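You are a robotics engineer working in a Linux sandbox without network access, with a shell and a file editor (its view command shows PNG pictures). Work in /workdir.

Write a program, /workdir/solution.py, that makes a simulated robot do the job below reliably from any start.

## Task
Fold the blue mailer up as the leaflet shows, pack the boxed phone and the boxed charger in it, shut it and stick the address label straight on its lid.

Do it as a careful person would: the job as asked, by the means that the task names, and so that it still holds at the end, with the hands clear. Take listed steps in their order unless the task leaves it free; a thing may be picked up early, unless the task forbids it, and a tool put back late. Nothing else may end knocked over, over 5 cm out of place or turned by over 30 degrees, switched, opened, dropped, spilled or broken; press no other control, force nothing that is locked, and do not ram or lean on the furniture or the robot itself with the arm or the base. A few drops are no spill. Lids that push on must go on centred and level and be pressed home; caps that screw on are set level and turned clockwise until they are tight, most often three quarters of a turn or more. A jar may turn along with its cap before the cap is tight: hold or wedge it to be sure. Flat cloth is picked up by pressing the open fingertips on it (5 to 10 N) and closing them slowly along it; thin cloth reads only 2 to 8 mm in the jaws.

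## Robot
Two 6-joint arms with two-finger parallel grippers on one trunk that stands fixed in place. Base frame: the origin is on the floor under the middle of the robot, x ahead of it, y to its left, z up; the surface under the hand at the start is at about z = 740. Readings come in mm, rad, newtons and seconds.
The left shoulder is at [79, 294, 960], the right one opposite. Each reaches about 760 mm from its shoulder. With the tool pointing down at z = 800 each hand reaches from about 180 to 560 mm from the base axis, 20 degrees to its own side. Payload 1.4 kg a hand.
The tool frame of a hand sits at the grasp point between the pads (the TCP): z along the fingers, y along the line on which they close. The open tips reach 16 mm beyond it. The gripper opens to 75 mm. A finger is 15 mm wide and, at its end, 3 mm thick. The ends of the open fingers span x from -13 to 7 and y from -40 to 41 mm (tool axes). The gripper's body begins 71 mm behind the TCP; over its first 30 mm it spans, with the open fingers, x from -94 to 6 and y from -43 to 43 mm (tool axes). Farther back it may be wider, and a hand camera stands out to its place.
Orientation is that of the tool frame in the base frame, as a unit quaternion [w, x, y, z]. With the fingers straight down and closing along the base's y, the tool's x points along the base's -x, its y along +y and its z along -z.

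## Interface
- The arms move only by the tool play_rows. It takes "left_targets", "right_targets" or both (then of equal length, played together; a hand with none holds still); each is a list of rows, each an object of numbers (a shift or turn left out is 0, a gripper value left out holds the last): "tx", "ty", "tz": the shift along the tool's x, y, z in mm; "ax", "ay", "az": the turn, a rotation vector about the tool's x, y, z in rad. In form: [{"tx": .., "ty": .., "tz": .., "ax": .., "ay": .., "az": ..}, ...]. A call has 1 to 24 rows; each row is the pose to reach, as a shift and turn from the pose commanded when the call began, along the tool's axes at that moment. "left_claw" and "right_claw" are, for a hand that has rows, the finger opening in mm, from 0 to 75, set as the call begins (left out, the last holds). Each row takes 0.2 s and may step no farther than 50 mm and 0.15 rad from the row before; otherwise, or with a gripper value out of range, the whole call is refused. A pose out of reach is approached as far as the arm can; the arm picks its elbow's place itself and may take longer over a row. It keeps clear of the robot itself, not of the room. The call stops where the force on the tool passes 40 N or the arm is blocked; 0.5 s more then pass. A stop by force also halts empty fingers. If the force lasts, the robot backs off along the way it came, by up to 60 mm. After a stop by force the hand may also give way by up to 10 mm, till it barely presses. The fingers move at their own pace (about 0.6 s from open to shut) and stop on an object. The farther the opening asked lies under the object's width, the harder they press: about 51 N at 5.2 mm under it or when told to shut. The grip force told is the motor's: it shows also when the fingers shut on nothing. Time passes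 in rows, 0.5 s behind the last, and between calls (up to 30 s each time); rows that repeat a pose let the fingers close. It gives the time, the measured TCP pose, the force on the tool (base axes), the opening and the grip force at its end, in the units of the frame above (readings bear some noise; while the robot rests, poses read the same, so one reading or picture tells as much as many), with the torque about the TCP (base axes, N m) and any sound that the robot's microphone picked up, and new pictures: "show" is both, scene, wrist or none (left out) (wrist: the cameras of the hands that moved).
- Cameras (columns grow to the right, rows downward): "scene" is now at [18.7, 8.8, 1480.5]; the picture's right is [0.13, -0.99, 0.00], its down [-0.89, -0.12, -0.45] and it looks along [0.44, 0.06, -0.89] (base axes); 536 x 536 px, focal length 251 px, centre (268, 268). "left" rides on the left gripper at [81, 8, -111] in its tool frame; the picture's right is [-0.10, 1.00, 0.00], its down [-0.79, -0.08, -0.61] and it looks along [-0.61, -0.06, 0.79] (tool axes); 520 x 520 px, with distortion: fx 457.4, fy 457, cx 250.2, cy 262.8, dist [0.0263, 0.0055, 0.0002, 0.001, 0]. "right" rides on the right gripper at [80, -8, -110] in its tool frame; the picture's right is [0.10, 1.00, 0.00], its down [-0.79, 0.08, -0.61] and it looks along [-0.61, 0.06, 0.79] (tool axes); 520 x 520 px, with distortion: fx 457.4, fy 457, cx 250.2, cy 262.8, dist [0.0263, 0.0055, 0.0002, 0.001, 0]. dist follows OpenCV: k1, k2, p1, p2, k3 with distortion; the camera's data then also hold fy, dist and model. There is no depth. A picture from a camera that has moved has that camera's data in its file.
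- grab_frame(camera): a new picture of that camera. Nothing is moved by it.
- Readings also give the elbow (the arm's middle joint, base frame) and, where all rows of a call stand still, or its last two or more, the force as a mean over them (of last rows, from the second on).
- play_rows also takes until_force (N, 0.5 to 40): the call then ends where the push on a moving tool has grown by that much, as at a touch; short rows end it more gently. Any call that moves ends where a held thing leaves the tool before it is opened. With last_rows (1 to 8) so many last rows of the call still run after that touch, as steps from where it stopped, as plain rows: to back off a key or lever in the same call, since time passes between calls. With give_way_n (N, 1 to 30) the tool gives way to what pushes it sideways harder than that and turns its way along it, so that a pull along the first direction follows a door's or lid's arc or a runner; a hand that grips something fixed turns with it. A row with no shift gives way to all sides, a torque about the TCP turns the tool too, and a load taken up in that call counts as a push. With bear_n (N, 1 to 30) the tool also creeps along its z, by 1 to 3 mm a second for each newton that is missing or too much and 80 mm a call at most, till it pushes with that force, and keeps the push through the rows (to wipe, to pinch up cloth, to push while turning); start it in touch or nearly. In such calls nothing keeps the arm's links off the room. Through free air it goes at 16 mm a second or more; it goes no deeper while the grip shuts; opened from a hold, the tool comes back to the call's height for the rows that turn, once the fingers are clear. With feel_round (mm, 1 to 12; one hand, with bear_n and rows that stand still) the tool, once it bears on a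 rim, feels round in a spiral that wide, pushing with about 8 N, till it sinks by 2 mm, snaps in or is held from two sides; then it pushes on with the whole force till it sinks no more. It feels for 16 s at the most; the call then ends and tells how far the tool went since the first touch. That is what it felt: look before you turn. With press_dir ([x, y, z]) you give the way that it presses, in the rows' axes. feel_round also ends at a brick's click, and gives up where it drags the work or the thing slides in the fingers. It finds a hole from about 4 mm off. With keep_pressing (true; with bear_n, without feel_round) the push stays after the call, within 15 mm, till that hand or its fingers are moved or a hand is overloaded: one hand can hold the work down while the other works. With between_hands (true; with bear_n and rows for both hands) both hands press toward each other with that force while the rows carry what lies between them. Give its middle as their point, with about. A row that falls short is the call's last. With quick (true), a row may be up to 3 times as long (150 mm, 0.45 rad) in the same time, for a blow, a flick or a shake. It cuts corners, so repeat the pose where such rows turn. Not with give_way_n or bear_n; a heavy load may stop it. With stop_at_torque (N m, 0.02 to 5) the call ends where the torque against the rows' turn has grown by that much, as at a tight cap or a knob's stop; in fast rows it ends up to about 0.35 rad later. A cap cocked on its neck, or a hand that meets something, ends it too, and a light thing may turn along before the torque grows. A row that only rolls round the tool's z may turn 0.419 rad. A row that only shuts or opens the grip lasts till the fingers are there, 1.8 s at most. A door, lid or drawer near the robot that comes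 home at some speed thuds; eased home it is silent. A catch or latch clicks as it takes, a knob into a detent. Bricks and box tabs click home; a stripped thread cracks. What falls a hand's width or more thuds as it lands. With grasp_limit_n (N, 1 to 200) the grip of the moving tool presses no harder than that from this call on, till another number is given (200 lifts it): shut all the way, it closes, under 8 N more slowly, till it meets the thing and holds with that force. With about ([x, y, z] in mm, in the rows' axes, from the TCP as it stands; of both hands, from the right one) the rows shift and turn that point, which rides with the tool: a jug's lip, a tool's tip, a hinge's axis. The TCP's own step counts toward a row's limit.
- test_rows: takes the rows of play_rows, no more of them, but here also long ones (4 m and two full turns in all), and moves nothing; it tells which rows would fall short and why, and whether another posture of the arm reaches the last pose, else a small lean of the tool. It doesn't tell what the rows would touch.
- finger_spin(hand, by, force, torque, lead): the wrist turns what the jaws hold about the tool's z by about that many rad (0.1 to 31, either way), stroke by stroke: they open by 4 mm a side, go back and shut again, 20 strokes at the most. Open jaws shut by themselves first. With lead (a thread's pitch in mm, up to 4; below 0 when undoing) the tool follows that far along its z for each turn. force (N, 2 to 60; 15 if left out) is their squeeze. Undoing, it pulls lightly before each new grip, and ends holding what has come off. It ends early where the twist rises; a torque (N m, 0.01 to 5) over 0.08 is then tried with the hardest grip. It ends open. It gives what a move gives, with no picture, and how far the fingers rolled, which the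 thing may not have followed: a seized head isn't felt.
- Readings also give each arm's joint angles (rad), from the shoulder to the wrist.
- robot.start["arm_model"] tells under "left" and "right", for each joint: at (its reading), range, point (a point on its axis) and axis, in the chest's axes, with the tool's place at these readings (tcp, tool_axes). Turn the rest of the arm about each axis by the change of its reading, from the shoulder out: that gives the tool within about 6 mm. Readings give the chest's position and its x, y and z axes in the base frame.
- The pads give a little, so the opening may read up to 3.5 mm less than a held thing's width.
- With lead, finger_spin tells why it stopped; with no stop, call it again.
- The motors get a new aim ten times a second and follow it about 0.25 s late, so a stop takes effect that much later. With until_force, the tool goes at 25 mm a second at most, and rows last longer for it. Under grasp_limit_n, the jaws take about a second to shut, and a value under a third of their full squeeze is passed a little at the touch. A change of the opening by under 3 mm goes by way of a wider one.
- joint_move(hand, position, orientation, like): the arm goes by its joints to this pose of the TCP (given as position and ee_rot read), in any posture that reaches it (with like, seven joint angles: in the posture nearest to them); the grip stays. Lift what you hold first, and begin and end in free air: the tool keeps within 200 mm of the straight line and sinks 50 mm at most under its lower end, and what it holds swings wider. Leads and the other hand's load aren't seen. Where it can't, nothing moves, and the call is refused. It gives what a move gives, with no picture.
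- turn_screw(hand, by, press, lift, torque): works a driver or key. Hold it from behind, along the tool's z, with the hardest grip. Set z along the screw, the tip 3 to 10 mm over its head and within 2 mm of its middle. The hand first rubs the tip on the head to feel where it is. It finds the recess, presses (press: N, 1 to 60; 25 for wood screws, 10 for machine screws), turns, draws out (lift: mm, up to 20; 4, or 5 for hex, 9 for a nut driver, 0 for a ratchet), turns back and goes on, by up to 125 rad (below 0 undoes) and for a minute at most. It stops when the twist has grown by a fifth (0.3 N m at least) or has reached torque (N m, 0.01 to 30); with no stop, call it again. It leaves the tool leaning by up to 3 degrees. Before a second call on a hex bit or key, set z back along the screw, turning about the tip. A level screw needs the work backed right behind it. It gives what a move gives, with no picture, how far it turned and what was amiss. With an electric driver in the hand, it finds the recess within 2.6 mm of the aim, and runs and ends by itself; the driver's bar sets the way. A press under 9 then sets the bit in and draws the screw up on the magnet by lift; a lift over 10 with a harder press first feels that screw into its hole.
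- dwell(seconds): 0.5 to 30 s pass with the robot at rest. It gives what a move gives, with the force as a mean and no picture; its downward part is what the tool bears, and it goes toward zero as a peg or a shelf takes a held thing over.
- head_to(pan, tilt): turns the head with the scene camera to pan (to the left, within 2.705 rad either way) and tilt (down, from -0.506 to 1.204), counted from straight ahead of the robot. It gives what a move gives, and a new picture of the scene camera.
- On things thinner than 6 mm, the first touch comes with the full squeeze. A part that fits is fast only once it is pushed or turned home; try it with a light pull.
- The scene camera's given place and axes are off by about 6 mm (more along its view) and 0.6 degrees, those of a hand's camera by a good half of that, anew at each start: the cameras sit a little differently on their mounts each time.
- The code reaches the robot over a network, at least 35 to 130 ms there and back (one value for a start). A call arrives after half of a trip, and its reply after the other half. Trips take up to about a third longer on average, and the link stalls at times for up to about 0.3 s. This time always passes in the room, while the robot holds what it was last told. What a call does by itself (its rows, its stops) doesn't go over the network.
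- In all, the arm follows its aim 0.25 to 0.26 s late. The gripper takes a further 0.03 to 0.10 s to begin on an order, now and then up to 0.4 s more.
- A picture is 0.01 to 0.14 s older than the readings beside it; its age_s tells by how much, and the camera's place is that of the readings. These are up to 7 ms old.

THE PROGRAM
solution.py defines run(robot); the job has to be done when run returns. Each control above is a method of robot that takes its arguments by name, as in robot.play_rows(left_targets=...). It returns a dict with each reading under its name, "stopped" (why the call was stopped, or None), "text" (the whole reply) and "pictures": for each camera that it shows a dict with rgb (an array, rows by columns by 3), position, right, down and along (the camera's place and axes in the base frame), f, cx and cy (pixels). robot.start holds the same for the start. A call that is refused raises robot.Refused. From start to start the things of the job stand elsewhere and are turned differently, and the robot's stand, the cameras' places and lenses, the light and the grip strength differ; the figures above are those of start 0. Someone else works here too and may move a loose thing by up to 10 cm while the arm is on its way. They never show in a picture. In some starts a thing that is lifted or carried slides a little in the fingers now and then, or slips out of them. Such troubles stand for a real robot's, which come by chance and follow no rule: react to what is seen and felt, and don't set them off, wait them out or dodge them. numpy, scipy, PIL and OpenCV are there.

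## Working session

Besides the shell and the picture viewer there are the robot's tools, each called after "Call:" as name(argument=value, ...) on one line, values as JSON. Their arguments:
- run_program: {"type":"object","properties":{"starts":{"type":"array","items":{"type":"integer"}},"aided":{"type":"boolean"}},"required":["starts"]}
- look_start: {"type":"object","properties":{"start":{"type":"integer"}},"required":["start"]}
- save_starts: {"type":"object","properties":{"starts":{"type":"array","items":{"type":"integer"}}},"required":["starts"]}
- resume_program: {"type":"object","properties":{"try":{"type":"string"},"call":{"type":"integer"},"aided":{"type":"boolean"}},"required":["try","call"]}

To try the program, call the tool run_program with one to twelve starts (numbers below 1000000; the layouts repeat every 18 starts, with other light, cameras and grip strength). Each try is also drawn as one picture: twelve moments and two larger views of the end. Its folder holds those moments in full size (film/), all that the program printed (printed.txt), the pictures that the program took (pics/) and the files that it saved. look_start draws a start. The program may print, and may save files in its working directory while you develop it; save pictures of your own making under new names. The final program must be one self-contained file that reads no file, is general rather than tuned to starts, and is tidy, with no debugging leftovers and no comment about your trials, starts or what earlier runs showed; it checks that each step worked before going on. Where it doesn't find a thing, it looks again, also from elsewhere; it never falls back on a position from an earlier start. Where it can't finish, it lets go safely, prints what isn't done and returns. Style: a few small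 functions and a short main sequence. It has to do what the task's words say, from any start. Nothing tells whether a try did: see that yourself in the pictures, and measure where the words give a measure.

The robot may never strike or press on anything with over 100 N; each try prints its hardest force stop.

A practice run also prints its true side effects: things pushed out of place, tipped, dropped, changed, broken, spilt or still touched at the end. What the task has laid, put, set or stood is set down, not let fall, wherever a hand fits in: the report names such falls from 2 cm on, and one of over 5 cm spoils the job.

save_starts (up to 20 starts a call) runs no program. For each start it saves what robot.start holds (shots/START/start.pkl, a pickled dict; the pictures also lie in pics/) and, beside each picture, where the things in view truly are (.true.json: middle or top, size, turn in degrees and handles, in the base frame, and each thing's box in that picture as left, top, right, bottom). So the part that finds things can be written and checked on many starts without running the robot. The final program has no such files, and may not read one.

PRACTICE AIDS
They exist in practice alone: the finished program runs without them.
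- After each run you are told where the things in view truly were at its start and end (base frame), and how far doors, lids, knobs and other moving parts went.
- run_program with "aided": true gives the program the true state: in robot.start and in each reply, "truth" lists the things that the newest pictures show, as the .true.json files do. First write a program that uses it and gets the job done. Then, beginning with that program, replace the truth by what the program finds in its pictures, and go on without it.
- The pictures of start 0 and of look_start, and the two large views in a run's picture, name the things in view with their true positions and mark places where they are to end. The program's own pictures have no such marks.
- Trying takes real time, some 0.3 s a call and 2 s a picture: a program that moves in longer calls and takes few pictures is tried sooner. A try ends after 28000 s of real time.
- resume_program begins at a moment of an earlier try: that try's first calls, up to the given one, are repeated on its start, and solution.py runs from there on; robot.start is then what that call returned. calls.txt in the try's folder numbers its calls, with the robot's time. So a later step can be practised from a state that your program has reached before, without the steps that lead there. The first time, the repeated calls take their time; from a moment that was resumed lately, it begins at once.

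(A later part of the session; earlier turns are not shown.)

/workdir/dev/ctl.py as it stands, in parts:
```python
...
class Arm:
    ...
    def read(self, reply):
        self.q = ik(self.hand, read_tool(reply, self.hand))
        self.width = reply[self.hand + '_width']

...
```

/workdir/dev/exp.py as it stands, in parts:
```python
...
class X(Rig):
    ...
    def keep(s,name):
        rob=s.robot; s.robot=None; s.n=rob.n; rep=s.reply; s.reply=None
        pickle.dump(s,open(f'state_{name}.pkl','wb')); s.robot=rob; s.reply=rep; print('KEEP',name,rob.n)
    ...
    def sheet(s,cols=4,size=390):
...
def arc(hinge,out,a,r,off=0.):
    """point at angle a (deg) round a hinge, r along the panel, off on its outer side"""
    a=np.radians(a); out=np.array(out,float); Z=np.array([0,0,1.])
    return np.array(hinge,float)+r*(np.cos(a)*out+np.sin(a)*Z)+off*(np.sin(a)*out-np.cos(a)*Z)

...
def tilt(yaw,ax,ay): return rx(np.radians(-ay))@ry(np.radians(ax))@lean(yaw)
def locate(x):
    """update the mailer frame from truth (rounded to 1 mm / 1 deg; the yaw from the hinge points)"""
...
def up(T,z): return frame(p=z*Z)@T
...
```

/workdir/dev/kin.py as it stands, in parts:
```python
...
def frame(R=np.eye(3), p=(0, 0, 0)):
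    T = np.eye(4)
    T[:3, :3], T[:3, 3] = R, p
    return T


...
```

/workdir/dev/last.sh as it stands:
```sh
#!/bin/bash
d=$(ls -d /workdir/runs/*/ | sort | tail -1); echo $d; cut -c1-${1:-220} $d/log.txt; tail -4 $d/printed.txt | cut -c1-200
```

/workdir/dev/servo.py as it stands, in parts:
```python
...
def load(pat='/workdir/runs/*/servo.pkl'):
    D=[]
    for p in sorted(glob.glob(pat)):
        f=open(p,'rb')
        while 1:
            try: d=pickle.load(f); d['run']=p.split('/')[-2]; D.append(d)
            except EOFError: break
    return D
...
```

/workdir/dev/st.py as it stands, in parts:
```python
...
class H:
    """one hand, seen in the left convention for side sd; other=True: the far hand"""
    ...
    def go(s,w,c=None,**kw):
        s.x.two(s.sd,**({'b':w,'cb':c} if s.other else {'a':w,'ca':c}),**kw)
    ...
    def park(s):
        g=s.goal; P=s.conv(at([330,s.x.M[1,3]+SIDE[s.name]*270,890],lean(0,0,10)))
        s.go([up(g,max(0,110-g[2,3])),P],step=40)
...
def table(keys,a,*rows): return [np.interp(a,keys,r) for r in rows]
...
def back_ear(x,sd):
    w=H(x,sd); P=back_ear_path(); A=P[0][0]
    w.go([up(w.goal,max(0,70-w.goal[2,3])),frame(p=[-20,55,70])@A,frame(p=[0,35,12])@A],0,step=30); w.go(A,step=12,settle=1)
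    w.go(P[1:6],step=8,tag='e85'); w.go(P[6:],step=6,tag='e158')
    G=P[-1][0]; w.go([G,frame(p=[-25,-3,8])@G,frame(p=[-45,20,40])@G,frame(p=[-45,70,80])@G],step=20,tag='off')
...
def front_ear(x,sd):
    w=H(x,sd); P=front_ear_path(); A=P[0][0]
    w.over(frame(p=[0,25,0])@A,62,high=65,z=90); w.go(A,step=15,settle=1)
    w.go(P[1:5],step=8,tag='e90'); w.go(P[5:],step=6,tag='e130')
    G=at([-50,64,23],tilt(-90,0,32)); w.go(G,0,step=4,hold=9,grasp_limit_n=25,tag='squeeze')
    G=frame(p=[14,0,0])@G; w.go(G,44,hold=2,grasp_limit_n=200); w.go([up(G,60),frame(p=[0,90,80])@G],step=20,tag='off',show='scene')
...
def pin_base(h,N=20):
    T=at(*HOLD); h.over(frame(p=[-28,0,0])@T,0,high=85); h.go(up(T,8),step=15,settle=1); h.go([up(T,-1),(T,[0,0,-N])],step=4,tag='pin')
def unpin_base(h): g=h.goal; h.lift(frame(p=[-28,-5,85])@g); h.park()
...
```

```bash
cd /workdir/dev; ./last.sh 250
```

```text
/workdir/runs/053_start0/
    located 119 [385.3  29.7] -2.0 M[385, 30, 742] -2 t0 lfe=91 rfe=-5 lo=1 rt=1
123 pin        l [-17.1  43.7   2.9] e[-5.1  3.7 -1.1] f[ -0.1  -0.1 -19.4] w0 r15 | M[385, 30, 741] -2 t0 F=82 B=76 Lid=1 lfe=91 rfe=-5 lbe=85 lo=1 
127 e85        r [ 19.2 -98.1  13.5] e[-2.1  1.7  0.5] f[0.4 1.3 0.1] w0 r7 | M[385, 30, 741] -2 t0 F=82 B=74 lfe=91 rfe=-5 lbe=85 rbe=84 lo=1 rt=1 
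128 e158       r [ 29.  -64.5   8.6] e[-5.  -1.5 -4.4] f[ 3.1  2.6 -1.2] w0 r4 | M[385, 30, 741] -2 t0 F=82 B=64 lfe=91 rfe=-5 lbe=85 rbe=129 lo=1 rt=1 
129 off        r [  -9.6 -135.    93. ] e[ 1.3 -2.   0. ] f[-0.3  0.6 -0.9] w0 r5 | M[385, 30, 741] -2 t0 F=79 B=63 lfe=91 rfe=-5 lbe=85 rbe=68 lo=1 rt=1 
133 e90        r [ -56.6 -102.3   22.7] e[-4.6 -5.3 -0.3] f[ 0.9  3.6 -2.4] w61 r5 | M[385, 30, 741] -2 t0 F=93 B=63 lfe=91 rfe=88 lbe=85 rbe=68 lo=1 rt=1 l.fing~front:1 r.fing~front ear-:0
134 e130       r [-53.3 -65.9  21.3] e[ 0.7 -1.9 -1.7] f[ 0.1  1.1 -1.6] w62 r5 | M[385, 30, 741] -2 t0 F=81 B=63 lfe=91 rfe=135 lbe=85 rbe=68 lo=1 rt=1 r.fing~front ear-:1
135 squeeze    r [-49.1 -65.   22.6] e[ 0.9 -1.  -0.4] f[-0.2  0.8 -0.8] w6 r3 | M[385, 30, 741] -2 t0 F=89 B=64 lfe=91 rfe=172 lbe=85 rbe=68 lo=1 rt=1 l.fing~front:4 r.fing~front:0 r.fing~front ear-:0
137 off        r [ -34.  -157.2  103.2] e[ 2.  -3.2  0.2] f[ 0.   1.  -1.7] w45 r6 | M[385, 30, 741] -2 t0 F=84 B=64 lfe=91 rfe=92 lbe=85 rbe=68 lo=1 rt=1 
    located 138 [385.2  30. ] -1.9 M[385, 30, 741] -2 t0 F=84 B=64 lfe=90 rfe=92 lbe=85 rbe=68 lo=1 rt=1
KEEP ears 138
    land miss [-4.2  3.1  0. ]
    land miss [-1.4  5.9  0. ]
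151 land       r [ -21.5 -193.6    3.6] e[-1.5 -3.4  2.9] f[  0.3   0.6 -19.1] w75 r15 | M[385, 30, 741] -2 t0 F=84 B=64 lfe=90 rfe=92 lbe=85 rbe=68 lo=1 rt=1 
152 close      r [ -21.8 -200.5    3.3] e[-1.8 -6.8  2.1] f[ -0.1   0.3 -17.8] w49 r16 | M[385, 30, 741] -2 t0 F=84 B=64 lfe=90 rfe=92 lbe=85 rbe=68 rt=-1 ri=1 
153 crack      r [ -19.2 -200.4   11.3] e[ 2.5 -0.5  2.3] f[ -0.   -1.5 -12.1] w43 r17 | M[385, 30, 741] -2 t0 F=84 B=64 lfe=90 rfe=92 lbe=85 rbe=68 ri=1 
KEEP pried 155
159 edge       r [ -17.7 -225.3    4. ] e[-1.7 -1.1 -1.1] f[ 0.5  4.5 -2.5] w0 r9 | M[385, 30, 741] -2 t0 F=84 B=64 lfe=90 rfe=92 lbe=85 rbe=68 
160 a45        r [ -19.5 -175.4   81.1] e[-3.5 12.1  0.8] f[ 0.2 -0.6  0. ] w0 r3 | M[385, 30, 741] -2 t0 F=84 B=64 lfe=90 rfe=92 lbe=85 rbe=68 rt=1 ri=1 
161 a90        r [-17.3 -83.7 106.2] e[-1.3  8.5  2.2] f[ 0.2 -0.3  0.2] w0 r6 | M[385, 30, 741] -2 t0 F=84 B=64 lfe=90 rfe=92 lbe=85 rbe=68 rt=1 
162 open       r [-16.5 -95.3  93.3] e[-0.5  3.6  1.1] f[-0.   0.2  0. ] w60 r5 | M[385, 30, 741] -2 t0 F=84 B=64 lfe=90 rfe=92 lbe=85 rbe=68 rt=1 
163 flat       r [-24.7 -81.4  53.7] e[-8.7 -1.5 -8.5] f[ 0.  -0.1  0.2] w60 r3 | M[385, 30, 741] -2 t0 F=84 B=64 lfe=90 rfe=92 lbe=85 rbe=68 rt=1 ri=1 
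164 down       r [-23.6 -89.7  20.4] e[-7.6 -7.8 -9. ] f[ 0.1 -0.7  1.1] w60 r4 | M[385, 30, 741] -2 t0 F=84 B=64 lfe=90 rfe=92 lbe=85 rbe=68 rt=1 ri=1 
165 pinch      r [-17.2 -90.4  26.5] e[-1.2 -0.4 -1.5] f[-0.2 -0.3  0.9] w2 r3 | M[385, 30, 741] -2 t0 F=84 B=64 lfe=90 rfe=90 lbe=85 rbe=68 rt=1 ri=1 r.fing~front ear-:0
166 loose      r [-17.7 -90.8  26.1] e[-1.7 -0.8 -1.9] f[ 0.  -0.2  0.8] w30 r3 | M[385, 30, 741] -2 t0 F=84 B=64 lfe=90 rfe=90 lbe=85 rbe=68 rt=1 ri=1 
167 off        r [ -39.8 -163.8  111.2] e[ 1.2 -3.8  3.2] f[ 0.3 -0.  -0.3] w30 r4 | M[385, 30, 741] -2 t0 F=84 B=64 lfe=90 rfe=90 lbe=84 rbe=68 rt=1 ri=1 
    located 171 [385.  30.] -2.0 M[385, 30, 741] -2 t0 lfe=90 rfe=90 rbe=68 rt=1 ri=1
KEEP side 171
```

```bash
cd /workdir/dev; cat >> st.py <<'E'

def back_ear_path():
    P=[]
    for e in (-32,-15,10,35,60,85,110,130,145,160):
        a=np.radians(e); d=np.array([-np.sin(a),np.cos(a),0]); n=np.array([-np.cos(a),-np.sin(a),0])
        yaw,ax,ay=table([10,45,90,125,155],e,[10,5,15,38,35],[12,5,-15,-25,-31],[44,46,44,42,44]); f=np.interp(e,[-15,10,60,165],[0,1.5,1.5,1.5])
        back,z=table([-15,10,60,110,160],e,[4,0,0,2,11],[15,15,18,22,22])
        P.append((at(np.array([52.5+back,90,z])+32*d-7*n,tilt(yaw,ax,ay)),f*n))
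    return P
def nudge(x,sd):
    w=H(x,sd); R=tilt(10,8,40); P=lambda a,y,z=118:at([a,y,z],R)
    w.go([P(20,185),P(125,175),P(125,124)],0,step=30); w.go([(P(56,122),[-1.5,0,0])],step=12,tag='nudge'); w.go([P(75,124),P(75,180),P(20,200,100)],step=25,tag='nudged')
def chain_edge(a,h,ax,rad,tan,x0,ay=10):
    return (at(arc([x0,93.2,1.5],Y_,a,129.5)+[0,3.5,-h],tilt(0,ax,ay)),arc(O3,Y_,a,-rad,-tan))
def crack_side(x,sd,x0=-20):
    w=H(x,sd); A=at([x0,235,0],tilt(0,0,5)); E=lambda a,rad,tan:chain_edge(a,1.5,0,rad,tan,x0,5)
    w.go([up(A,50)],0,step=30); w.go(up(A,6),step=12,settle=1)
    w.go([(up(A,-1),[0,0,-1.5]),(E(0,0,0)[0],[0,-2,-2]),(E(0,0,0)[0],[0,-6,-2])],step=3,tag='edge')
    w.go([E(3,6,.8),E(10,6,1.2),E(20,6,1.2)],step=5,tag='a20'); w.go([E(34,5,1.2)],step=8,tag='a34')
    w.go([E(22,2,.5),E(12,0,0),frame(p=[0,16,0])@E(12,0,0)[0]],step=12,tag='rest')
def side_wall(x,sd,x0=-16):
    w=H(x,sd); P=[chain_edge(a,*table([7,45,65,92],a,[13,13,15,26],[-8,-25,-25,-25],[4,2.5,1,0],[.8,1.2,1.2,1.2]),x0) for a in (7,15,25,35,45,55,65,75,85,92)]
    w.go(frame(p=[0,10,0])@P[0][0],0,step=12,settle=1)
    w.go([(P[0][0],P[0][1]*[1,1,0])],step=3,tag='edge')
    w.go(P[:5],step=10,tag='a45'); w.go(P[5:],step=12,tag='a90',show='scene')
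    Q=lambda y,z,ay,f,g=60:(at([x0,y,z],tilt(0,-25,ay),-g/2),[0,*f])
    w.go(Q(70,100,15,(-1.5,-.7)),60,step=8,hold=2,tag='open')
    w.go([Q(58,88,15,(-1.5,-1.5)),Q(51,70,15,(-1,-2.3))],step=8,tag='flat',show='scene')
    w.go([Q(50,50,10,(0,-2.3)),Q(52,32,5,(.5,-2))],step=8,tag='down',show='both')
    G=at([x0,90,28],tilt(0,-25,0)); w.go(G,0,step=3,hold=8,grasp_limit_n=30,tag='pinch',show='both')
    w.go(G,30,hold=2,grasp_limit_n=200,tag='loose'); w.go([frame(p=[-25,0,60])@G,frame(p=[-25,70,80])@G],step=20,tag='off',show='scene')
E
cat > ../solution.py <<'E'
import sys; sys.path.insert(0,'/workdir/dev')
from st import *
def run(robot):
    x=X.load(robot,'052_start0/state_ears1.pkl'); locate(x)
    try:
        sd=-1; w=H(x,sd); h=H(x,sd,True)
        pin_base(h); back_ear(x,sd); front_ear(x,sd); nudge(x,sd); locate(x); x.keep('ears')
        crack_side(x,sd); x.keep('pried')
        side_wall(x,sd); w.park(); unpin_base(h); locate(x); x.keep('side')
    finally: x.sheet()
E
```

```text
(no output)
```

Call:
resume_program(try="052_start0", call=118, aided=true)

```text
start 0: the program ran to its end; ended at 370 s after 45 calls; force stops 0; side effects: none; picture: runs/054_start0/film.png
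truly, at the start (base frame, mm): blue mailer middle [376.0, 36.0, 741.0], turned -86.0 degrees; boxed phone middle [547.0, -158.0, 749.0], turned 46.0 degrees; blue mailer inside top [380.0, 37.0, 743.0], turned -86.0 degrees; boxed charger middle [366.0, -279.0, 750.0], turned 77.0 degrees; address label middle [414.0, 384.0, 815.0], turned -90.0 degrees; blue mailer left wall top middle [363.0, 196.0, 741.0], turned to -0.0 degrees (shut 90.0, open 0.0); blue mailer left outer wall middle [366.0, 161.0, 741.0], turned to -0.0 degrees (shut 90.0, open 0.0); blue mailer left inner wall middle [360.0, 229.0, 741.0], turned to -0.0 degrees (shut 90.0, open 0.0); blue mailer left front ear middle [286.0, 142.0, 741.0], turned to -0.0 degrees (shut 90.0, open 0.0); blue mailer left back ear middle [448.0, 155.0, 741.0], turned to 0.0 degrees (shut 90.0, open 0.0); blue mailer front wall middle [293.0, 30.0, 741.0], turned to 0.0 degrees (shut 90.0, open 0.0); blue mailer right front ear middle [303.0, -82.0, 741.0], turned to -0.0 degrees (shut 90.0, open 0.0); blue mailer back wall middle [459.0, 43.0, 741.0], turned to -0.0 degrees (shut 90.0, open 0.0); blue mailer left lid wing middle [531.0, 154.0, 741.0], turned to 0.0 degrees (shut 90.0, open 0.0); label feeder middle [457.0, 384.0, 777.0], turned -90.0 degrees; blue mailer right inner wall middle [391.0, -157.0, 741.0], turned to -0.0 degrees (shut 90.0, open 0.0)
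truly, at the end (base frame, mm): blue mailer middle [382.0, 30.0, 741.0], turned -95.0 degrees; boxed phone middle [547.0, -158.0, 749.0], turned 46.0 degrees; blue mailer inside top [386.0, 30.0, 743.0], turned -95.0 degrees; boxed charger middle [366.0, -279.0, 750.0], turned 77.0 degrees; address label middle [414.0, 384.0, 815.0], turned -90.0 degrees; blue mailer right wall top middle [370.0, -103.0, 794.0], turned to 37.9 degrees (shut 90.0, open 0.0); blue mailer right inner wall middle [372.0, -77.0, 813.0], turned to 60.1 degrees (shut 90.0, open 0.0); blue mailer left inner wall middle [400.0, 223.0, 742.0], turned to -0.1 degrees (shut 90.0, open 0.0); label feeder middle [457.0, 384.0, 777.0], turned -90.0 degrees; blue mailer right outer wall middle [372.0, -83.0, 766.0], turned to 50.4 degrees (shut 90.0, open 0.0); blue mailer left wall top middle [397.0, 189.0, 742.0], turned to -0.1 degrees (shut 90.0, open 0.0); blue mailer right lid wing middle [468.0, -83.0, 845.0], turned to 0.0 degrees (shut 90.0, open 0.0); blue mailer left front ear middle [359.0, 123.0, 774.0], turned to 90.1 degrees (shut 90.0, open 0.0); blue mailer left outer wall middle [394.0, 155.0, 742.0], turned to 0.1 degrees (shut 90.0, open 0.0); blue mailer right back ear middle [416.0, -65.0, 778.0], turned to 84.5 degrees (shut 90.0, open 0.0); blue mailer left lid wing middle [488.0, 126.0, 845.0], turned to -0.0 degrees (shut 90.0, open 0.0)
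truly, parts that move: blue mailer left wall top turns from 90 (shut) to 0 (open) degrees: -0 at the start, -0.2 to -0 on the way, -0.1 at the end; blue mailer left outer wall turns from 90 (shut) to 0 (open) degrees: -0 at the start, -0 to 0.8 on the way, 0.1 at the end; blue mailer left inner wall turns from 90 (shut) to 0 (open) degrees: -0 at the start, -0.1 to -0 on the way, -0.1 at the end; blue mailer left front ear turns from 90 (shut) to 0 (open) degrees: -0 at the start, -0 to 90.6 on the way, 90.1 at the end; blue mailer left back ear turns from 90 (shut) to 0 (open) degrees: 0 at the start, 0 to 84.6 on the way, 84.3 at the end; blue mailer front wall turns from 90 (shut) to 0 (open) degrees: 0 at the start, 0 to 92.7 on the way, 83.7 at the end; blue mailer right front ear turns from 90 (shut) to 0 (open) degrees: -0 at the start, -5 to 172 on the way, 89.3 at the end; blue mailer back wall turns from 90 (shut) to 0 (open) degrees: -0 at the start, -0 to 76.5 on the way, 66.7 at the end
```

```bash
cd /workdir/dev; ./last.sh 250
```

```text
/workdir/runs/054_start0/
    located 119 [385.3  29.7] -2.0 M[385, 30, 742] -2 t0 lfe=91 rfe=-5 lo=1 rt=1
123 pin        l [-15.1  41.7   1.8] e[-3.1  1.7 -2.2] f[ -0.6   0.4 -17.7] w0 r15 | M[385, 30, 741] -2 t0 F=82 B=76 Lid=1 lfe=91 rfe=-5 lbe=85 lo=1 
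127 e85        r [ 18.9 -97.5  21. ] e[-3.3  2.3  1. ] f[ 0.1  1.1 -0.6] w0 r7 | M[385, 30, 741] -2 t0 F=82 B=76 lfe=91 rfe=-5 lbe=85 rbe=87 lo=1 rt=1 
128 e158       r [ 43.7 -62.2  20.4] e[-2.3  0.1 -1.6] f[ 2.2  1.4 -0.6] w0 r6 | M[385, 30, 741] -2 t0 F=82 B=63 lfe=91 rfe=-5 lbe=85 rbe=157 lo=1 rt=1 
129 off        r [   0.5 -134.9  100.4] e[-0.5 -2.6 -1.6] f[-0.1  0.5 -0.1] w0 r6 | M[385, 30, 741] -2 t0 F=82 B=64 lfe=91 rfe=-5 lbe=85 rbe=84 lo=1 rt=1 
133 e90        r [ -56.4 -101.6   23. ] e[-4.4 -4.6  0. ] f[ 1.   3.5 -3.3] w61 r3 | M[385, 30, 741] -2 t0 F=93 B=64 lfe=91 rfe=88 lbe=85 rbe=84 lo=1 rt=1 l.fing~front:2 r.fing~front ear-:0
134 e130       r [-51.7 -69.5  20. ] e[ 2.3 -5.5 -3. ] f[-0.7  1.7  0.7] w62 r5 | M[385, 30, 741] -2 t0 F=83 B=64 lfe=91 rfe=131 lbe=85 rbe=84 lo=1 rt=1 r.fing~front ear-:0
135 squeeze    r [-50.3 -66.4  21.2] e[-0.3 -2.4 -1.8] f[-0.2  0.8 -0. ] w6 r8 | M[385, 30, 741] -2 t0 F=90 B=64 lfe=91 rfe=172 lbe=85 rbe=84 lo=1 rt=1 r.fing~front:0 r.fing~front ear-:0
137 off        r [ -34.2 -157.3  102.6] e[ 1.8 -3.3 -0.4] f[-0.3  0.5 -0.6] w44 r5 | M[385, 30, 741] -2 t0 F=84 B=64 rfe=92 lbe=85 rbe=84 lo=1 rt=1 
   ! 138 ['the right forearm leant on something, up to 29 N', 'stopped in row 21 (right hand): the arm was blocked; the commanded pose is now the measured one']
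139 nudge      r [  48.8 -125.   115.8] e[-7.2 -3.  -2.2] f[-0.7  0.8  0. ] w0 r12 | M[386, 29, 741] -2 t0 F=84 B=64 Lid=1 rfe=92 lbe=85 rbe=84 rt=1 
140 nudged     r [  20.7 -201.6  100.5] e[ 0.7 -1.6  0.5] f[-0.9  0.  -0.2] w0 r8 | M[386, 29, 741] -2 t0 F=84 B=64 rfe=92 lbe=85 rbe=84 rt=1 
    located 141 [386.4  29. ] -2.2 M[386, 29, 741] -2 t0 F=84 B=64 rfe=92 lbe=85 rbe=84 rt=1
KEEP ears 141
145 edge       r [ -15.8 -223.1    1.9] e[4.2 3.1 1.9] f[-0.4  5.7 -3.5] w0 r9 | M[387, 31, 741] -2 t0 F=84 B=65 Lid=1 rfe=92 lbe=85 rbe=84 rt=1 
146 a20        r [ -15.7 -207.8   44.4] e[ 4.3 10.6  0.2] f[-0.4  3.4  2.1] w0 r5 | M[388, 38, 741] -2 t0 F=84 B=66 rfe=92 lbe=84 rbe=84 ro=10 rt=10 ri=10 
147 a34        r [ -16.  -192.9   70.4] e[ 4.  11.2 -2. ] f[-0.3  1.9  1.8] w0 r4 | M[389, 39, 741] -2 t0 F=84 B=66 rfe=92 lbe=84 rbe=84 ro=20 rt=14 ri=13 
148 rest       r [ -18.8 -240.8   23.7] e[ 1.2 -1.4 -3.2] f[-0.3 -0.6  1.6] w0 r6 | M[389, 39, 741] -2 t0 F=84 B=66 rfe=92 lbe=84 rbe=84 ro=3 
KEEP pried 148
151 edge       r [ -10.3 -217.5    5.2] e[5.7 7.8 0.9] f[-0.6  2.3 -2. ] w0 r8 | M[389, 40, 741] -2 t0 F=84 B=66 rfe=92 lbe=84 rbe=84 ro=4 
152 a45        r [ -12.7 -183.7   81.8] e[3.3 4.5 1.7] f[-0.8  1.1  0. ] w0 r6 | M[388, 41, 741] -3 t0 F=84 B=66 rfe=92 lbe=84 rbe=84 ro=29 rt=12 ri=11 
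153 a90        r [-11.8 -88.  106. ] e[4.2 4.2 1. ] f[-0.9  0.3  0.8] w0 r9 | M[388, 41, 741] -3 t0 F=84 B=66 rfe=92 lbe=84 rbe=84 ro=70 rt=38 ri=8 r.fing~inner-:0
154 open       r [-12.5 -94.2  96.4] e[3.5 4.7 4.2] f[-0.3  0.6 -0.6] w60 r2 | M[388, 41, 741] -3 t0 F=84 B=66 rfe=92 lbe=84 rbe=88 ro=86 rt=34 ri=6 r.fing~inner-:2
155 flat       r [-12.5 -76.6  63.7] e[3.5 3.4 1.4] f[ 0.3  0.5 -4.2] w60 r6 | M[388, 41, 741] -3 t0 F=84 B=66 rfe=92 lbe=84 rbe=91 ro=90 rt=56 ri=35 
156 down       r [-11.8 -79.   28.9] e[ 4.2  2.8 -0.5] f[-0.7 -1.6 -0.2] w60 r5 | M[388, 41, 741] -3 t0 F=84 B=66 rfe=90 lbe=84 ro=88 rt=72 ri=74 
157 pinch      r [-10.  -88.   30.5] e[6.  2.  2.5] f[-0.5  0.1 -0.7] w9 r4 | M[388, 32, 741] -2 t0 F=84 B=66 rfe=89 lbe=84 ro=90 rt=68 ri=112 r.fing~front ear-:0 r.fing~outer-:0 r.fing~top-:0 r.fing~inner-:2
158 loose      r [ -8.8 -86.   30.9] e[7.2 4.  2.9] f[-0.6 -0.4 -0.1] w30 r3 | M[388, 31, 741] -2 t0 F=84 B=66 rfe=89 lbe=84 ro=89 rt=59 ri=102 
159 off        r [ -37.3 -161.2  106.2] e[ 3.7 -1.2 -1.8] f[-2.2 -0.4  4.1] w29 r7 | M[382, 30, 741] -5 t0 F=84 B=67 rfe=89 lbe=84 ro=50 rt=38 ri=60 
    located 163 [382.3  30. ] -5.0 M[382, 30, 741] -5 t0 lfe=90 rfe=89 ro=50 rt=38 ri=60
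KEEP side 163
```

View /workdir/v/s0.png

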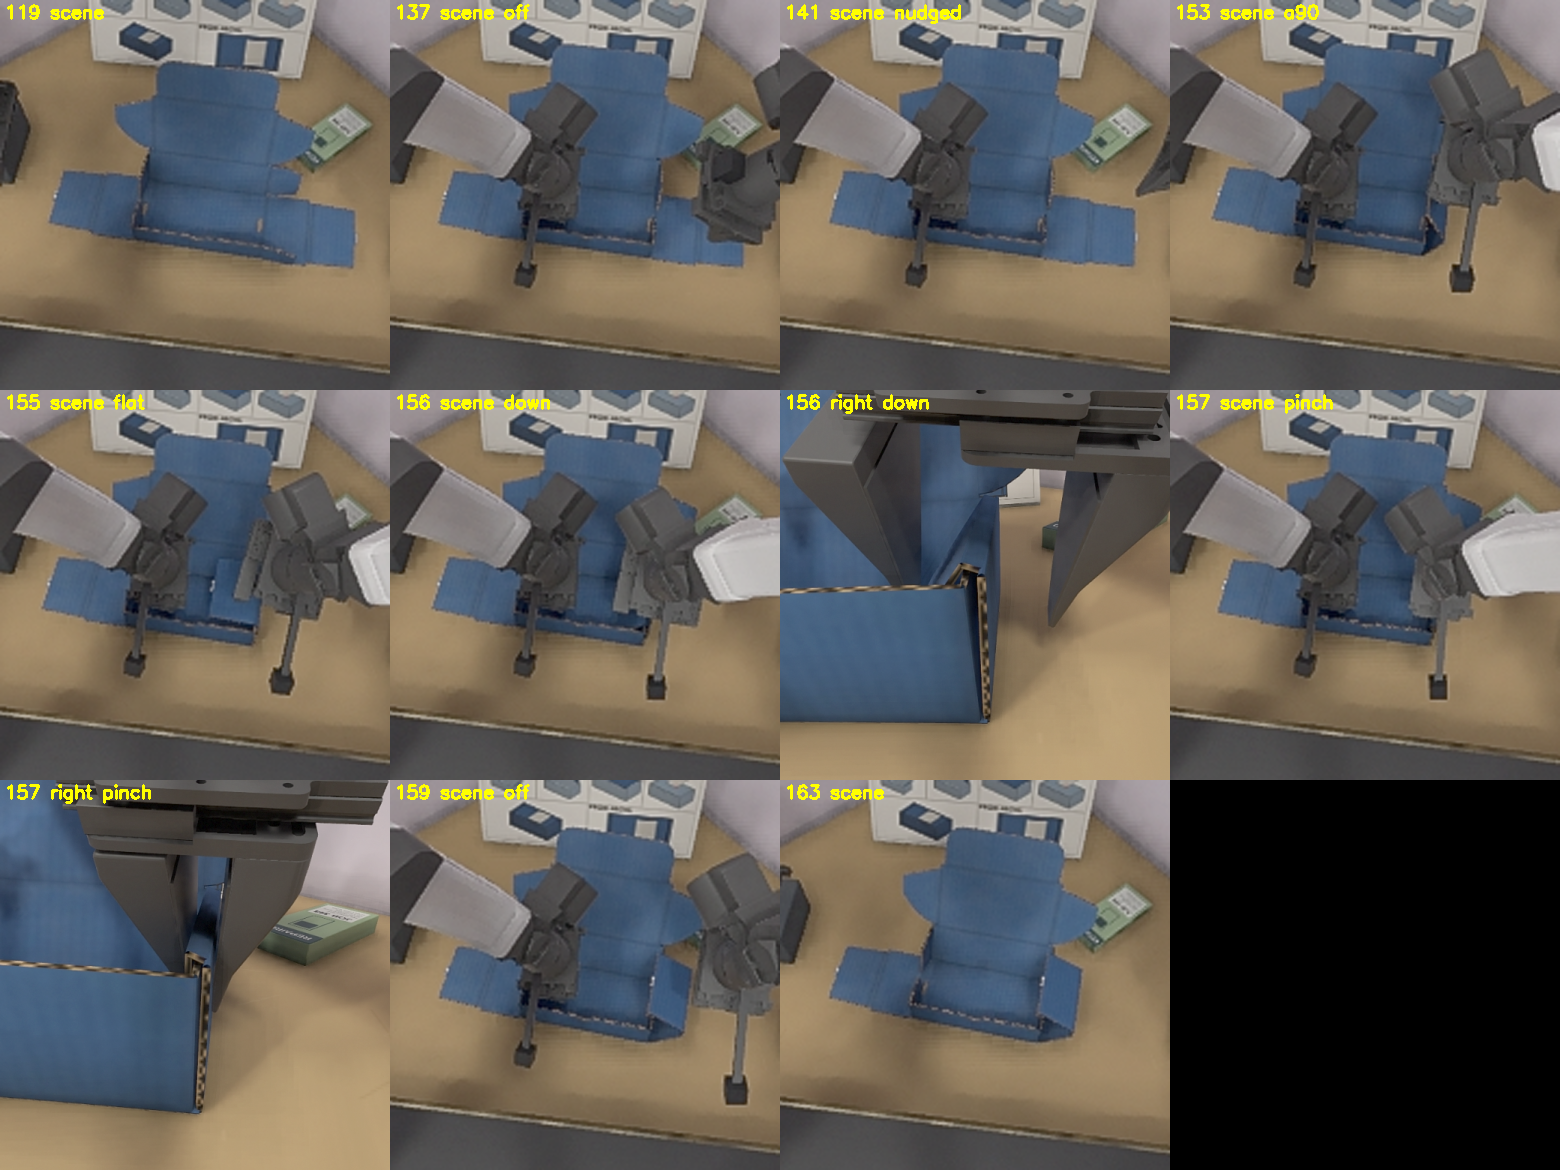

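```bash
cd /workdir/dev
python - <<'E'
s=open('/workdir/dev/st.py').read()
s=s.replace("R=tilt(10,8,40); P=lambda a,y,z=118","R=tilt(0,0,15); P=lambda a,y,z=118").replace("[P(20,185),P(125,175),P(125,124)]","[P(0,185),P(120,162),P(125,124)]").replace("[P(75,124),P(75,180),P(20,200,100)]","[P(70,124),P(70,175),P(20,200,100)]")
s=s.replace("w.go([E(34,5,1.2)],step=8,tag='a34')","w.go([E(32,5,1.2),E(44,5,1.2)],step=8,tag='a44')").replace("w.go([E(22,2,.5),","w.go([E(32,2,.5),E(22,1,.3),")
s=s.replace("G=at([x0,90,28],tilt(0,-25,0)); w.go(G,0,step=3,hold=8,grasp_limit_n=30,tag='pinch',show='both')","""G=at([x0,90,28],tilt(0,-25,0))
    for g in (40,24,14,10): w.go(at([x0,96-g/2,28],tilt(0,-25,0)),g,step=4,hold=2,grasp_limit_n=15,tag=f'w{g}')
    w.go((G,[0,0,-25]),0,step=3,hold=3,tag='pinch',show='both'); G=w.pose; w.go(G)""")
s=s.replace("step=12,tag='a90',show='scene'","step=12,tag='a90'").replace("tag='flat',show='scene'","tag='flat'")
open('/workdir/dev/st.py','w').write(s)
E
```

```text
(no output)
```

Call:
resume_program(try="052_start0", call=118, aided=true)

```text
start 0: the program ran to its end; ended at 383 s after 50 calls; force stops 0; side effects: none; picture: runs/055_start0/film.png
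truly, at the start (base frame, mm): blue mailer middle [376.0, 36.0, 741.0], turned -86.0 degrees; boxed phone middle [547.0, -158.0, 749.0], turned 46.0 degrees; blue mailer inside top [380.0, 37.0, 743.0], turned -86.0 degrees; boxed charger middle [366.0, -279.0, 750.0], turned 77.0 degrees; address label middle [414.0, 384.0, 815.0], turned -90.0 degrees; blue mailer left wall top middle [363.0, 196.0, 741.0], turned to -0.0 degrees (shut 90.0, open 0.0); blue mailer left outer wall middle [366.0, 161.0, 741.0], turned to -0.0 degrees (shut 90.0, open 0.0); blue mailer left inner wall middle [360.0, 229.0, 741.0], turned to -0.0 degrees (shut 90.0, open 0.0); blue mailer left front ear middle [286.0, 142.0, 741.0], turned to -0.0 degrees (shut 90.0, open 0.0); blue mailer left back ear middle [448.0, 155.0, 741.0], turned to 0.0 degrees (shut 90.0, open 0.0); blue mailer front wall middle [293.0, 30.0, 741.0], turned to 0.0 degrees (shut 90.0, open 0.0); blue mailer right front ear middle [303.0, -82.0, 741.0], turned to -0.0 degrees (shut 90.0, open 0.0); blue mailer back wall middle [459.0, 43.0, 741.0], turned to -0.0 degrees (shut 90.0, open 0.0); blue mailer left lid wing middle [531.0, 154.0, 741.0], turned to 0.0 degrees (shut 90.0, open 0.0); label feeder middle [457.0, 384.0, 777.0], turned -90.0 degrees; blue mailer right inner wall middle [391.0, -157.0, 741.0], turned to -0.0 degrees (shut 90.0, open 0.0)
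truly, at the end (base frame, mm): blue mailer middle [384.0, 31.0, 741.0], turned -92.0 degrees; boxed phone middle [547.0, -158.0, 749.0], turned 46.0 degrees; blue mailer inside top [388.0, 31.0, 743.0], turned -92.0 degrees; boxed charger middle [366.0, -279.0, 750.0], turned 77.0 degrees; address label middle [414.0, 384.0, 815.0], turned -90.0 degrees; blue mailer right wall top middle [380.0, -101.0, 794.0], turned to 54.6 degrees (shut 90.0, open 0.0); blue mailer left inner wall middle [391.0, 225.0, 742.0], turned to -0.1 degrees (shut 90.0, open 0.0); blue mailer right inner wall middle [381.0, -73.0, 811.0], turned to 46.6 degrees (shut 90.0, open 0.0); label feeder middle [457.0, 384.0, 777.0], turned -90.0 degrees; blue mailer right lid wing middle [443.0, -76.0, 854.0], turned to 1.0 degrees (shut 90.0, open 0.0); blue mailer left wall top middle [390.0, 191.0, 742.0], turned to -0.2 degrees (shut 90.0, open 0.0); blue mailer left lid wing middle [450.0, 134.0, 854.0], turned to -0.0 degrees (shut 90.0, open 0.0); blue mailer right outer wall middle [380.0, -82.0, 766.0], turned to 51.1 degrees (shut 90.0, open 0.0); blue mailer left front ear middle [355.0, 122.0, 774.0], turned to 90.5 degrees (shut 90.0, open 0.0); blue mailer left outer wall middle [389.0, 156.0, 742.0], turned to 0.4 degrees (shut 90.0, open 0.0); blue mailer left back ear middle [419.0, 122.0, 774.0], turned to 84.5 degrees (shut 90.0, open 0.0)
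truly, parts that move: blue mailer left wall top turns from 90 (shut) to 0 (open) degrees: -0 at the start, -0.2 to -0 on the way, -0.2 at the end; blue mailer left outer wall turns from 90 (shut) to 0 (open) degrees: -0 at the start, -0 to 0.8 on the way, 0.4 at the end; blue mailer left inner wall turns from 90 (shut) to 0 (open) degrees: -0 at the start, -0.1 to -0 on the way, -0.1 at the end; blue mailer left front ear turns from 90 (shut) to 0 (open) degrees: -0 at the start, -0 to 90.6 on the way, 90.5 at the end; blue mailer left back ear turns from 90 (shut) to 0 (open) degrees: 0 at the start, 0 to 84.6 on the way, 84.5 at the end; blue mailer front wall turns from 90 (shut) to 0 (open) degrees: 0 at the start, 0 to 92.7 on the way, 84 at the end; blue mailer right front ear turns from 90 (shut) to 0 (open) degrees: -0 at the start, -5 to 172 on the way, 88.8 at the end; blue mailer back wall turns from 90 (shut) to 0 (open) degrees: -0 at the start, -0 to 89 on the way, 84.6 at the end
```

```bash
cd /workdir/dev; ./last.sh 250 | sed 's/lfe=9[01] //; s/lbe=8[45] //' | tail -n +9
```

```text
135 squeeze    r [-49.5 -66.4  21.7] e[ 0.5 -2.4 -1.3] f[-0.2  0.6 -0.8] w7 r4 | M[385, 30, 741] -2 t0 F=90 B=64 rfe=172 rbe=84 lo=1 rt=1 r.fing~front:0 r.fing~front ear-:0
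137 off        r [ -33.7 -157.   102.4] e[ 2.3 -3.  -0.6] f[-0.2  0.7 -0.8] w44 r5 | M[385, 30, 741] -2 t0 F=84 B=64 rfe=91 rbe=84 rt=1 
139 nudge      r [  54.4 -123.5  116.3] e[-1.6 -1.5 -1.7] f[-1.4  0.  -1.4] w0 r10 | M[385, 30, 741] -2 t0 F=84 B=89 rfe=91 rbe=84 rw=11 r.fing~wing-:0
140 nudged     r [  18.9 -202.9  100.1] e[-1.1 -2.9  0.1] f[0.1 0.4 1.2] w0 r10 | M[385, 30, 741] -2 t0 F=84 B=85 rfe=91 rt=1 rw=1 
    located 141 [384.6  30. ] -2.1 M[385, 30, 741] -2 t0 F=84 B=85 rfe=91 rt=1 rw=1
KEEP ears 141
145 edge       r [ -19.3 -224.7    1.7] e[0.7 1.5 1.7] f[-0.1  5.9 -3.6] w0 r9 | M[385, 30, 741] -2 t0 F=84 B=85 rfe=91 rt=1 
146 a20        r [ -19.2 -213.9   44.4] e[0.8 4.5 0.2] f[0.  5.  1.6] w0 r9 | M[385, 31, 741] -2 t0 F=84 B=85 rfe=91 ro=7 rt=14 ri=13 
147 a44        r [ -19.8 -183.6   86.7] e[ 0.2  6.3 -3.2] f[0.2 2.6 1.2] w0 r3 | M[385, 31, 741] -2 t0 F=84 B=85 rfe=91 rbe=84 ro=23 rt=28 ri=15 rw=1 
148 rest       r [ -21.3 -241.5   24.3] e[-1.3 -2.1 -2.6] f[ 0.1 -0.1  1.8] w0 r4 | M[385, 31, 741] -2 t0 F=84 B=85 rfe=91 ro=8 rt=12 ri=1 
KEEP pried 148
151 edge       r [ -17.4 -221.3    5.2] e[-1.4  3.9  1. ] f[ 0.3  3.4 -3.3] w0 r8 | M[385, 31, 741] -2 t0 F=84 B=85 rfe=91 ro=5 rt=16 ri=4 r.fing~inner-:1
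152 a45        r [ -14.8 -180.9   83.4] e[1.2 7.3 3.3] f[ 0.3  1.4 -1.6] w0 r9 | M[385, 31, 741] -2 t0 F=84 B=85 rfe=91 rbe=84 ro=28 rt=27 ri=11 rw=1 
153 a90        r [-15.9 -87.6 106.1] e[0.1 4.6 1.1] f[ 0.8  0.6 -1.3] w0 r10 | M[385, 31, 741] -2 t0 F=84 B=84 rfe=91 rbe=89 ro=85 rt=21 ri=6 rw=1 
154 open       r [-15.6 -93.9  97.3] e[0.4 5.1 5.1] f[ 0.7  1.2 -2.1] w60 r4 | M[385, 31, 741] -2 t0 F=84 B=84 rfe=91 rbe=91 ro=90 rt=31 ri=11 rw=1 
155 flat       r [-16.  -77.3  61.8] e[-0.   2.6 -0.4] f[ 0.8  0.8 -4.1] w60 r4 | M[385, 31, 741] -2 t0 F=84 B=84 rfe=91 rbe=90 ro=90 rt=79 ri=12 rw=1 
156 down       r [-16.5 -78.9  28.9] e[-0.5  3.  -0.5] f[-0.  -1.8 -0.8] w60 r7 | M[385, 31, 741] -2 t0 F=84 B=84 rfe=90 ro=90 rt=93 ri=42 rw=1 
157 w40        r [-15.5 -74.5  28.8] e[0.5 1.5 0.8] f[ 0.6 -0.  -1. ] w40 r9 | M[385, 31, 741] -2 t0 F=84 B=85 rfe=90 ro=90 rt=94 ri=49 rw=1 r.fing~front ear-:3 r.fing~outer-:0 r.fing~top-:1
158 w24        r [-15.4 -82.7  28.7] e[0.6 1.3 0.7] f[-0.3 -0.3  0.4] w24 r5 | M[385, 31, 741] -2 t0 F=85 B=85 rfe=90 ro=90 rt=94 ri=66 rw=1 r.fing~front ear-:3 r.fing~outer-:0 r.fing~top-:1
159 w14        r [-15.4 -85.   28.8] e[0.6 4.  0.8] f[-0.1 -0.8  1. ] w20 r4 | M[385, 31, 741] -2 t0 F=84 B=85 rfe=89 ro=89 rt=89 ri=75 rw=1 r.fing~front ear-:3 r.fing~outer-:0 r.fing~top-:2
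160 w10        r [-15.2 -85.3  28.8] e[0.8 5.7 0.8] f[ 0.3 -0.6 -0. ] w20 r4 | M[385, 31, 741] -2 t0 F=84 B=85 rfe=89 ro=89 rt=88 ri=77 rw=1 r.fing~front ear-:4 r.fing~outer-:0 r.fing~top-:2 r.fing~inner-:4
161 pinch      r [-19.  -87.3  23.5] e[-3.   2.7 -4.5] f[ -0.1  -0.7 -21. ] w20 r24 | M[385, 31, 741] -2 t0 F=84 B=85 rfe=89 rbe=89 ro=89 rt=86 ri=80 rw=1 r.fing~outer-:2 r.fing~top-:3 r.fing~inner-:1
163 loose      r [-16.  -83.4  26.1] e[3.  3.9 2.5] f[-0.3 -0.4 -0.3] w30 r3 | M[384, 31, 741] -2 t0 F=84 B=85 rfe=89 rbe=89 ro=88 rt=82 ri=76 rw=1 r.fing~outer-:3
164 off        r [ -42.9 -157.7  105.4] e[ 1.1 -0.4  1.8] f[ 0.2  0.4 -1.3] w30 r4 | M[384, 31, 741] -2 t0 F=84 B=85 rfe=89 ro=51 rt=55 ri=47 rw=1 
    located 168 [384.3  31. ] -2.0 M[384, 31, 741] -2 t0 rfe=89 ro=51 rt=55 ri=47 rw=1
KEEP side 168
```

```bash
cd /workdir/dev; python - <<'E'
s=open('/workdir/dev/st.py').read()
a=s.index("    for g in (40,24,14,10)"); b=s.index("\n",s.index("G=w.pose; w.go(G)"))
s=s[:a]+"""    w.go(at([x0,84,24],tilt(0,-25,0)),24,step=4,hold=1,grasp_limit_n=200,tag='w24'); G=at([x0,90,22],tilt(0,-25,0))
    for g in (14,10,7): w.go(G,g,step=4,hold=3,tag=f'w{g}')
    w.go(G,0,hold=2,grasp_limit_n=12,tag='ease')
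    w.go((G,[0,0,-20]),0,step=3,hold=3,tag='pinch',show='both'); G=w.pose; w.go(G)"""+s[b:]
open('/workdir/dev/st.py','w').write(s)
E
cat > ../solution.py <<'E'
import sys; sys.path.insert(0,'/workdir/dev')
from st import *
def run(robot):
    x=X.load(robot,'055_start0/state_pried.pkl'); locate(x)
    try:
        sd=-1; w=H(x,sd); h=H(x,sd,True)
        side_wall(x,sd); w.park(); unpin_base(h); locate(x); x.keep('side')
    finally: x.sheet()
E
```

```text
(no output)
```

Call:
resume_program(try="055_start0", call=148, aided=true)

```text
start 0: the program ran to its end; ended at 384 s after 22 calls; force stops 0; side effects: none; picture: runs/056_start0/film.png
truly, at the start (base frame, mm): blue mailer middle [376.0, 36.0, 741.0], turned -86.0 degrees; boxed phone middle [547.0, -158.0, 749.0], turned 46.0 degrees; blue mailer inside top [380.0, 37.0, 743.0], turned -86.0 degrees; boxed charger middle [366.0, -279.0, 750.0], turned 77.0 degrees; address label middle [414.0, 384.0, 815.0], turned -90.0 degrees; blue mailer left wall top middle [363.0, 196.0, 741.0], turned to -0.0 degrees (shut 90.0, open 0.0); blue mailer left outer wall middle [366.0, 161.0, 741.0], turned to -0.0 degrees (shut 90.0, open 0.0); blue mailer left inner wall middle [360.0, 229.0, 741.0], turned to -0.0 degrees (shut 90.0, open 0.0); blue mailer left front ear middle [286.0, 142.0, 741.0], turned to -0.0 degrees (shut 90.0, open 0.0); blue mailer left back ear middle [448.0, 155.0, 741.0], turned to 0.0 degrees (shut 90.0, open 0.0); blue mailer front wall middle [293.0, 30.0, 741.0], turned to 0.0 degrees (shut 90.0, open 0.0); blue mailer right front ear middle [303.0, -82.0, 741.0], turned to -0.0 degrees (shut 90.0, open 0.0); blue mailer back wall middle [459.0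, 43.0, 741.0], turned to -0.0 degrees (shut 90.0, open 0.0); blue mailer left lid wing middle [531.0, 154.0, 741.0], turned to 0.0 degrees (shut 90.0, open 0.0); label feeder middle [457.0, 384.0, 777.0], turned -90.0 degrees; blue mailer right inner wall middle [391.0, -157.0, 741.0], turned to -0.0 degrees (shut 90.0, open 0.0)
truly, at the end (base frame, mm): blue mailer middle [385.0, 31.0, 741.0], turned -92.0 degrees; boxed phone middle [547.0, -158.0, 749.0], turned 46.0 degrees; blue mailer inside top [389.0, 31.0, 743.0], turned -92.0 degrees; boxed charger middle [366.0, -279.0, 750.0], turned 77.0 degrees; address label middle [414.0, 384.0, 815.0], turned -90.0 degrees; blue mailer right wall top middle [380.0, -100.0, 794.0], turned to 49.4 degrees (shut 90.0, open 0.0); blue mailer left inner wall middle [392.0, 225.0, 742.0], turned to -0.1 degrees (shut 90.0, open 0.0); label feeder middle [457.0, 384.0, 777.0], turned -90.0 degrees; blue mailer right inner wall middle [381.0, -70.0, 805.0], turned to 64.4 degrees (shut 90.0, open 0.0); blue mailer right lid wing middle [444.0, -76.0, 854.0], turned to 1.0 degrees (shut 90.0, open 0.0); blue mailer left wall top middle [391.0, 191.0, 742.0], turned to -0.2 degrees (shut 90.0, open 0.0); blue mailer left lid wing middle [452.0, 134.0, 854.0], turned to -0.0 degrees (shut 90.0, open 0.0); blue mailer right outer wall middle [381.0, -82.0, 766.0], turned to 51.4 degrees (shut 90.0, open 0.0); blue mailer left front ear middle [356.0, 122.0, 774.0], turned to 90.4 degrees (shut 90.0, open 0.0); blue mailer left outer wall middle [390.0, 156.0, 742.0], turned to 0.3 degrees (shut 90.0, open 0.0); blue mailer right back ear middle [414.0, -62.0, 774.0], turned to 84.8 degrees (shut 90.0, open 0.0)
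truly, parts that move: blue mailer left wall top turns from 90 (shut) to 0 (open) degrees: -0 at the start, -0.2 to -0 on the way, -0.2 at the end; blue mailer left outer wall turns from 90 (shut) to 0 (open) degrees: -0 at the start, -0 to 0.8 on the way, 0.3 at the end; blue mailer left inner wall turns from 90 (shut) to 0 (open) degrees: -0 at the start, -0.1 to -0 on the way, -0.1 at the end; blue mailer left front ear turns from 90 (shut) to 0 (open) degrees: -0 at the start, -0 to 90.6 on the way, 90.4 at the end; blue mailer left back ear turns from 90 (shut) to 0 (open) degrees: 0 at the start, 0 to 84.6 on the way, 84.5 at the end; blue mailer front wall turns from 90 (shut) to 0 (open) degrees: 0 at the start, 0 to 92.7 on the way, 83.9 at the end; blue mailer right front ear turns from 90 (shut) to 0 (open) degrees: -0 at the start, -5 to 172 on the way, 87.1 at the end; blue mailer back wall turns from 90 (shut) to 0 (open) degrees: -0 at the start, -0 to 89.1 on the way, 84.4 at the end
```

```bash
cd /workdir/dev; ./last.sh 250 | sed 's/lfe=9[01] //; s/lbe=8[45] //' | tail -n +2
```

```text
    located 149 [384.8  31. ] -1.9 M[385, 31, 741] -2 t0 F=84 B=85 rfe=92 ro=7 rt=13 ri=1
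152 edge       r [ -13.8 -220.8    6.4] e[2.2 4.4 2.1] f[ 0.1  3.5 -3.9] w0 r5 | M[385, 31, 741] -2 t0 F=84 B=85 rfe=92 ro=2 rt=20 ri=5 r.fing~inner-:2
153 a45        r [ -12.6 -179.5   84. ] e[3.4 8.8 3.9] f[ 0.2  1.2 -1.7] w0 r7 | M[385, 31, 741] -2 t0 F=84 B=85 rfe=92 rbe=85 ro=27 rt=30 ri=11 rw=1 
154 a90        r [-15.6 -86.7 105.6] e[0.4 5.5 0.6] f[ 0.4  0.7 -0.7] w0 r3 | M[385, 31, 741] -2 t0 F=84 B=85 rfe=92 rbe=88 ro=85 rt=25 ri=6 rw=1 
155 open       r [-15.9 -96.1  96.1] e[0.1 2.9 3.9] f[ 0.4  1.8 -1.6] w60 r5 | M[385, 31, 741] -2 t0 F=84 B=85 rfe=92 rbe=91 ro=90 rt=32 ri=10 rw=1 
156 flat       r [-15.7 -80.   60.6] e[ 0.3 -0.  -1.7] f[ 0.1  0.6 -3.1] w60 r4 | M[385, 31, 741] -2 t0 F=84 B=85 rfe=92 rbe=92 ro=90 rt=81 ri=12 rw=1 
157 down       r [-16.4 -78.9  28.5] e[-0.4  3.  -0.9] f[-0.  -1.6 -0.8] w60 r6 | M[385, 31, 741] -2 t0 F=84 B=85 rfe=91 ro=90 rt=93 ri=41 rw=1 
158 w24        r [-16.  -83.3  25.1] e[0.  0.7 1.1] f[ 0.5  0.4 -1.8] w24 r9 | M[385, 31, 741] -2 t0 F=84 B=85 rfe=90 ro=90 rt=90 ri=72 rw=1 r.fing~front ear-:3 r.fing~outer-:0 r.fing~top-:2
159 w14        r [-15.4 -88.   26.2] e[0.6 2.  4.2] f[ 0.6 -0.1 -1.5] w15 r3 | M[385, 31, 741] -2 t0 F=84 B=85 rfe=91 ro=90 rt=73 ri=99 rw=1 r.fing~outer-:1 r.fing~top-:2 r.fing~inner-:1
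   ! 160 ['stopped in row 2 (right hand): the held thing left the tool; the commanded pose is now the measured one']
160 w10        r [-15.7 -90.3  26.3] e[0. 0. 0.] f[-0.1 -0.2  0.1] w13 r4 | M[384, 30, 742] -2 t0 F=84 B=84 rfe=89 ro=90 rt=70 ri=105 rw=1 r.fing~outer-:2 r.fing~top-:3 r.fing~inner-:0
161 w7         r [-15.5 -90.7  25.8] e[ 0.5 -0.7  3.8] f[ 0.8  0.4 -2.7] w9 r8 | M[385, 31, 741] -2 t0 F=84 B=84 rfe=90 ro=90 rt=70 ri=110 rw=1 r.fing~front ear-:2 r.fing~outer-:0 r.fing~top-:0 r.fing~inner-:0
162 ease       r [-15.8 -90.4  25.8] e[ 0.2 -0.4  3.8] f[ 0.9  0.6 -3. ] w9 r8 | M[385, 31, 741] -2 t0 F=84 B=84 rfe=90 ro=90 rt=70 ri=110 rw=1 r.fing~front ear-:3 r.fing~outer-:0 r.fing~top-:0 r.fing~inner-:0
163 pinch      r [-20.  -93.2  22.2] e[-4.  -3.2  0.2] f[  0.6   0.3 -21.6] w9 r24 | M[385, 31, 742] -2 t0 F=84 B=84 rfe=90 ro=90 rt=70 ri=110 rw=1 r.fing~front ear-:0 r.fing~outer-:2 r.fing~top-:0 r.fing~inner-:0
165 loose      r [-21.  -93.1  24.3] e[-1.   0.1  2.1] f[-0.   0.2 -0.8] w30 r3 | M[385, 31, 741] -2 t0 F=84 B=84 rfe=90 ro=90 rt=69 ri=109 rw=1 
166 off        r [ -45.7 -164.7  104.3] e[-0.7 -1.5  2.1] f[-0.2  0.2 -0. ] w30 r6 | M[385, 31, 741] -2 t0 F=84 B=84 rfe=90 ro=90 rt=69 ri=109 rw=1 
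    located 170 [385.3  31.3] -2.0 M[385, 31, 741] -2 t0 rfe=87 ro=51 rt=49 ri=64 rw=1
KEEP side 170
```

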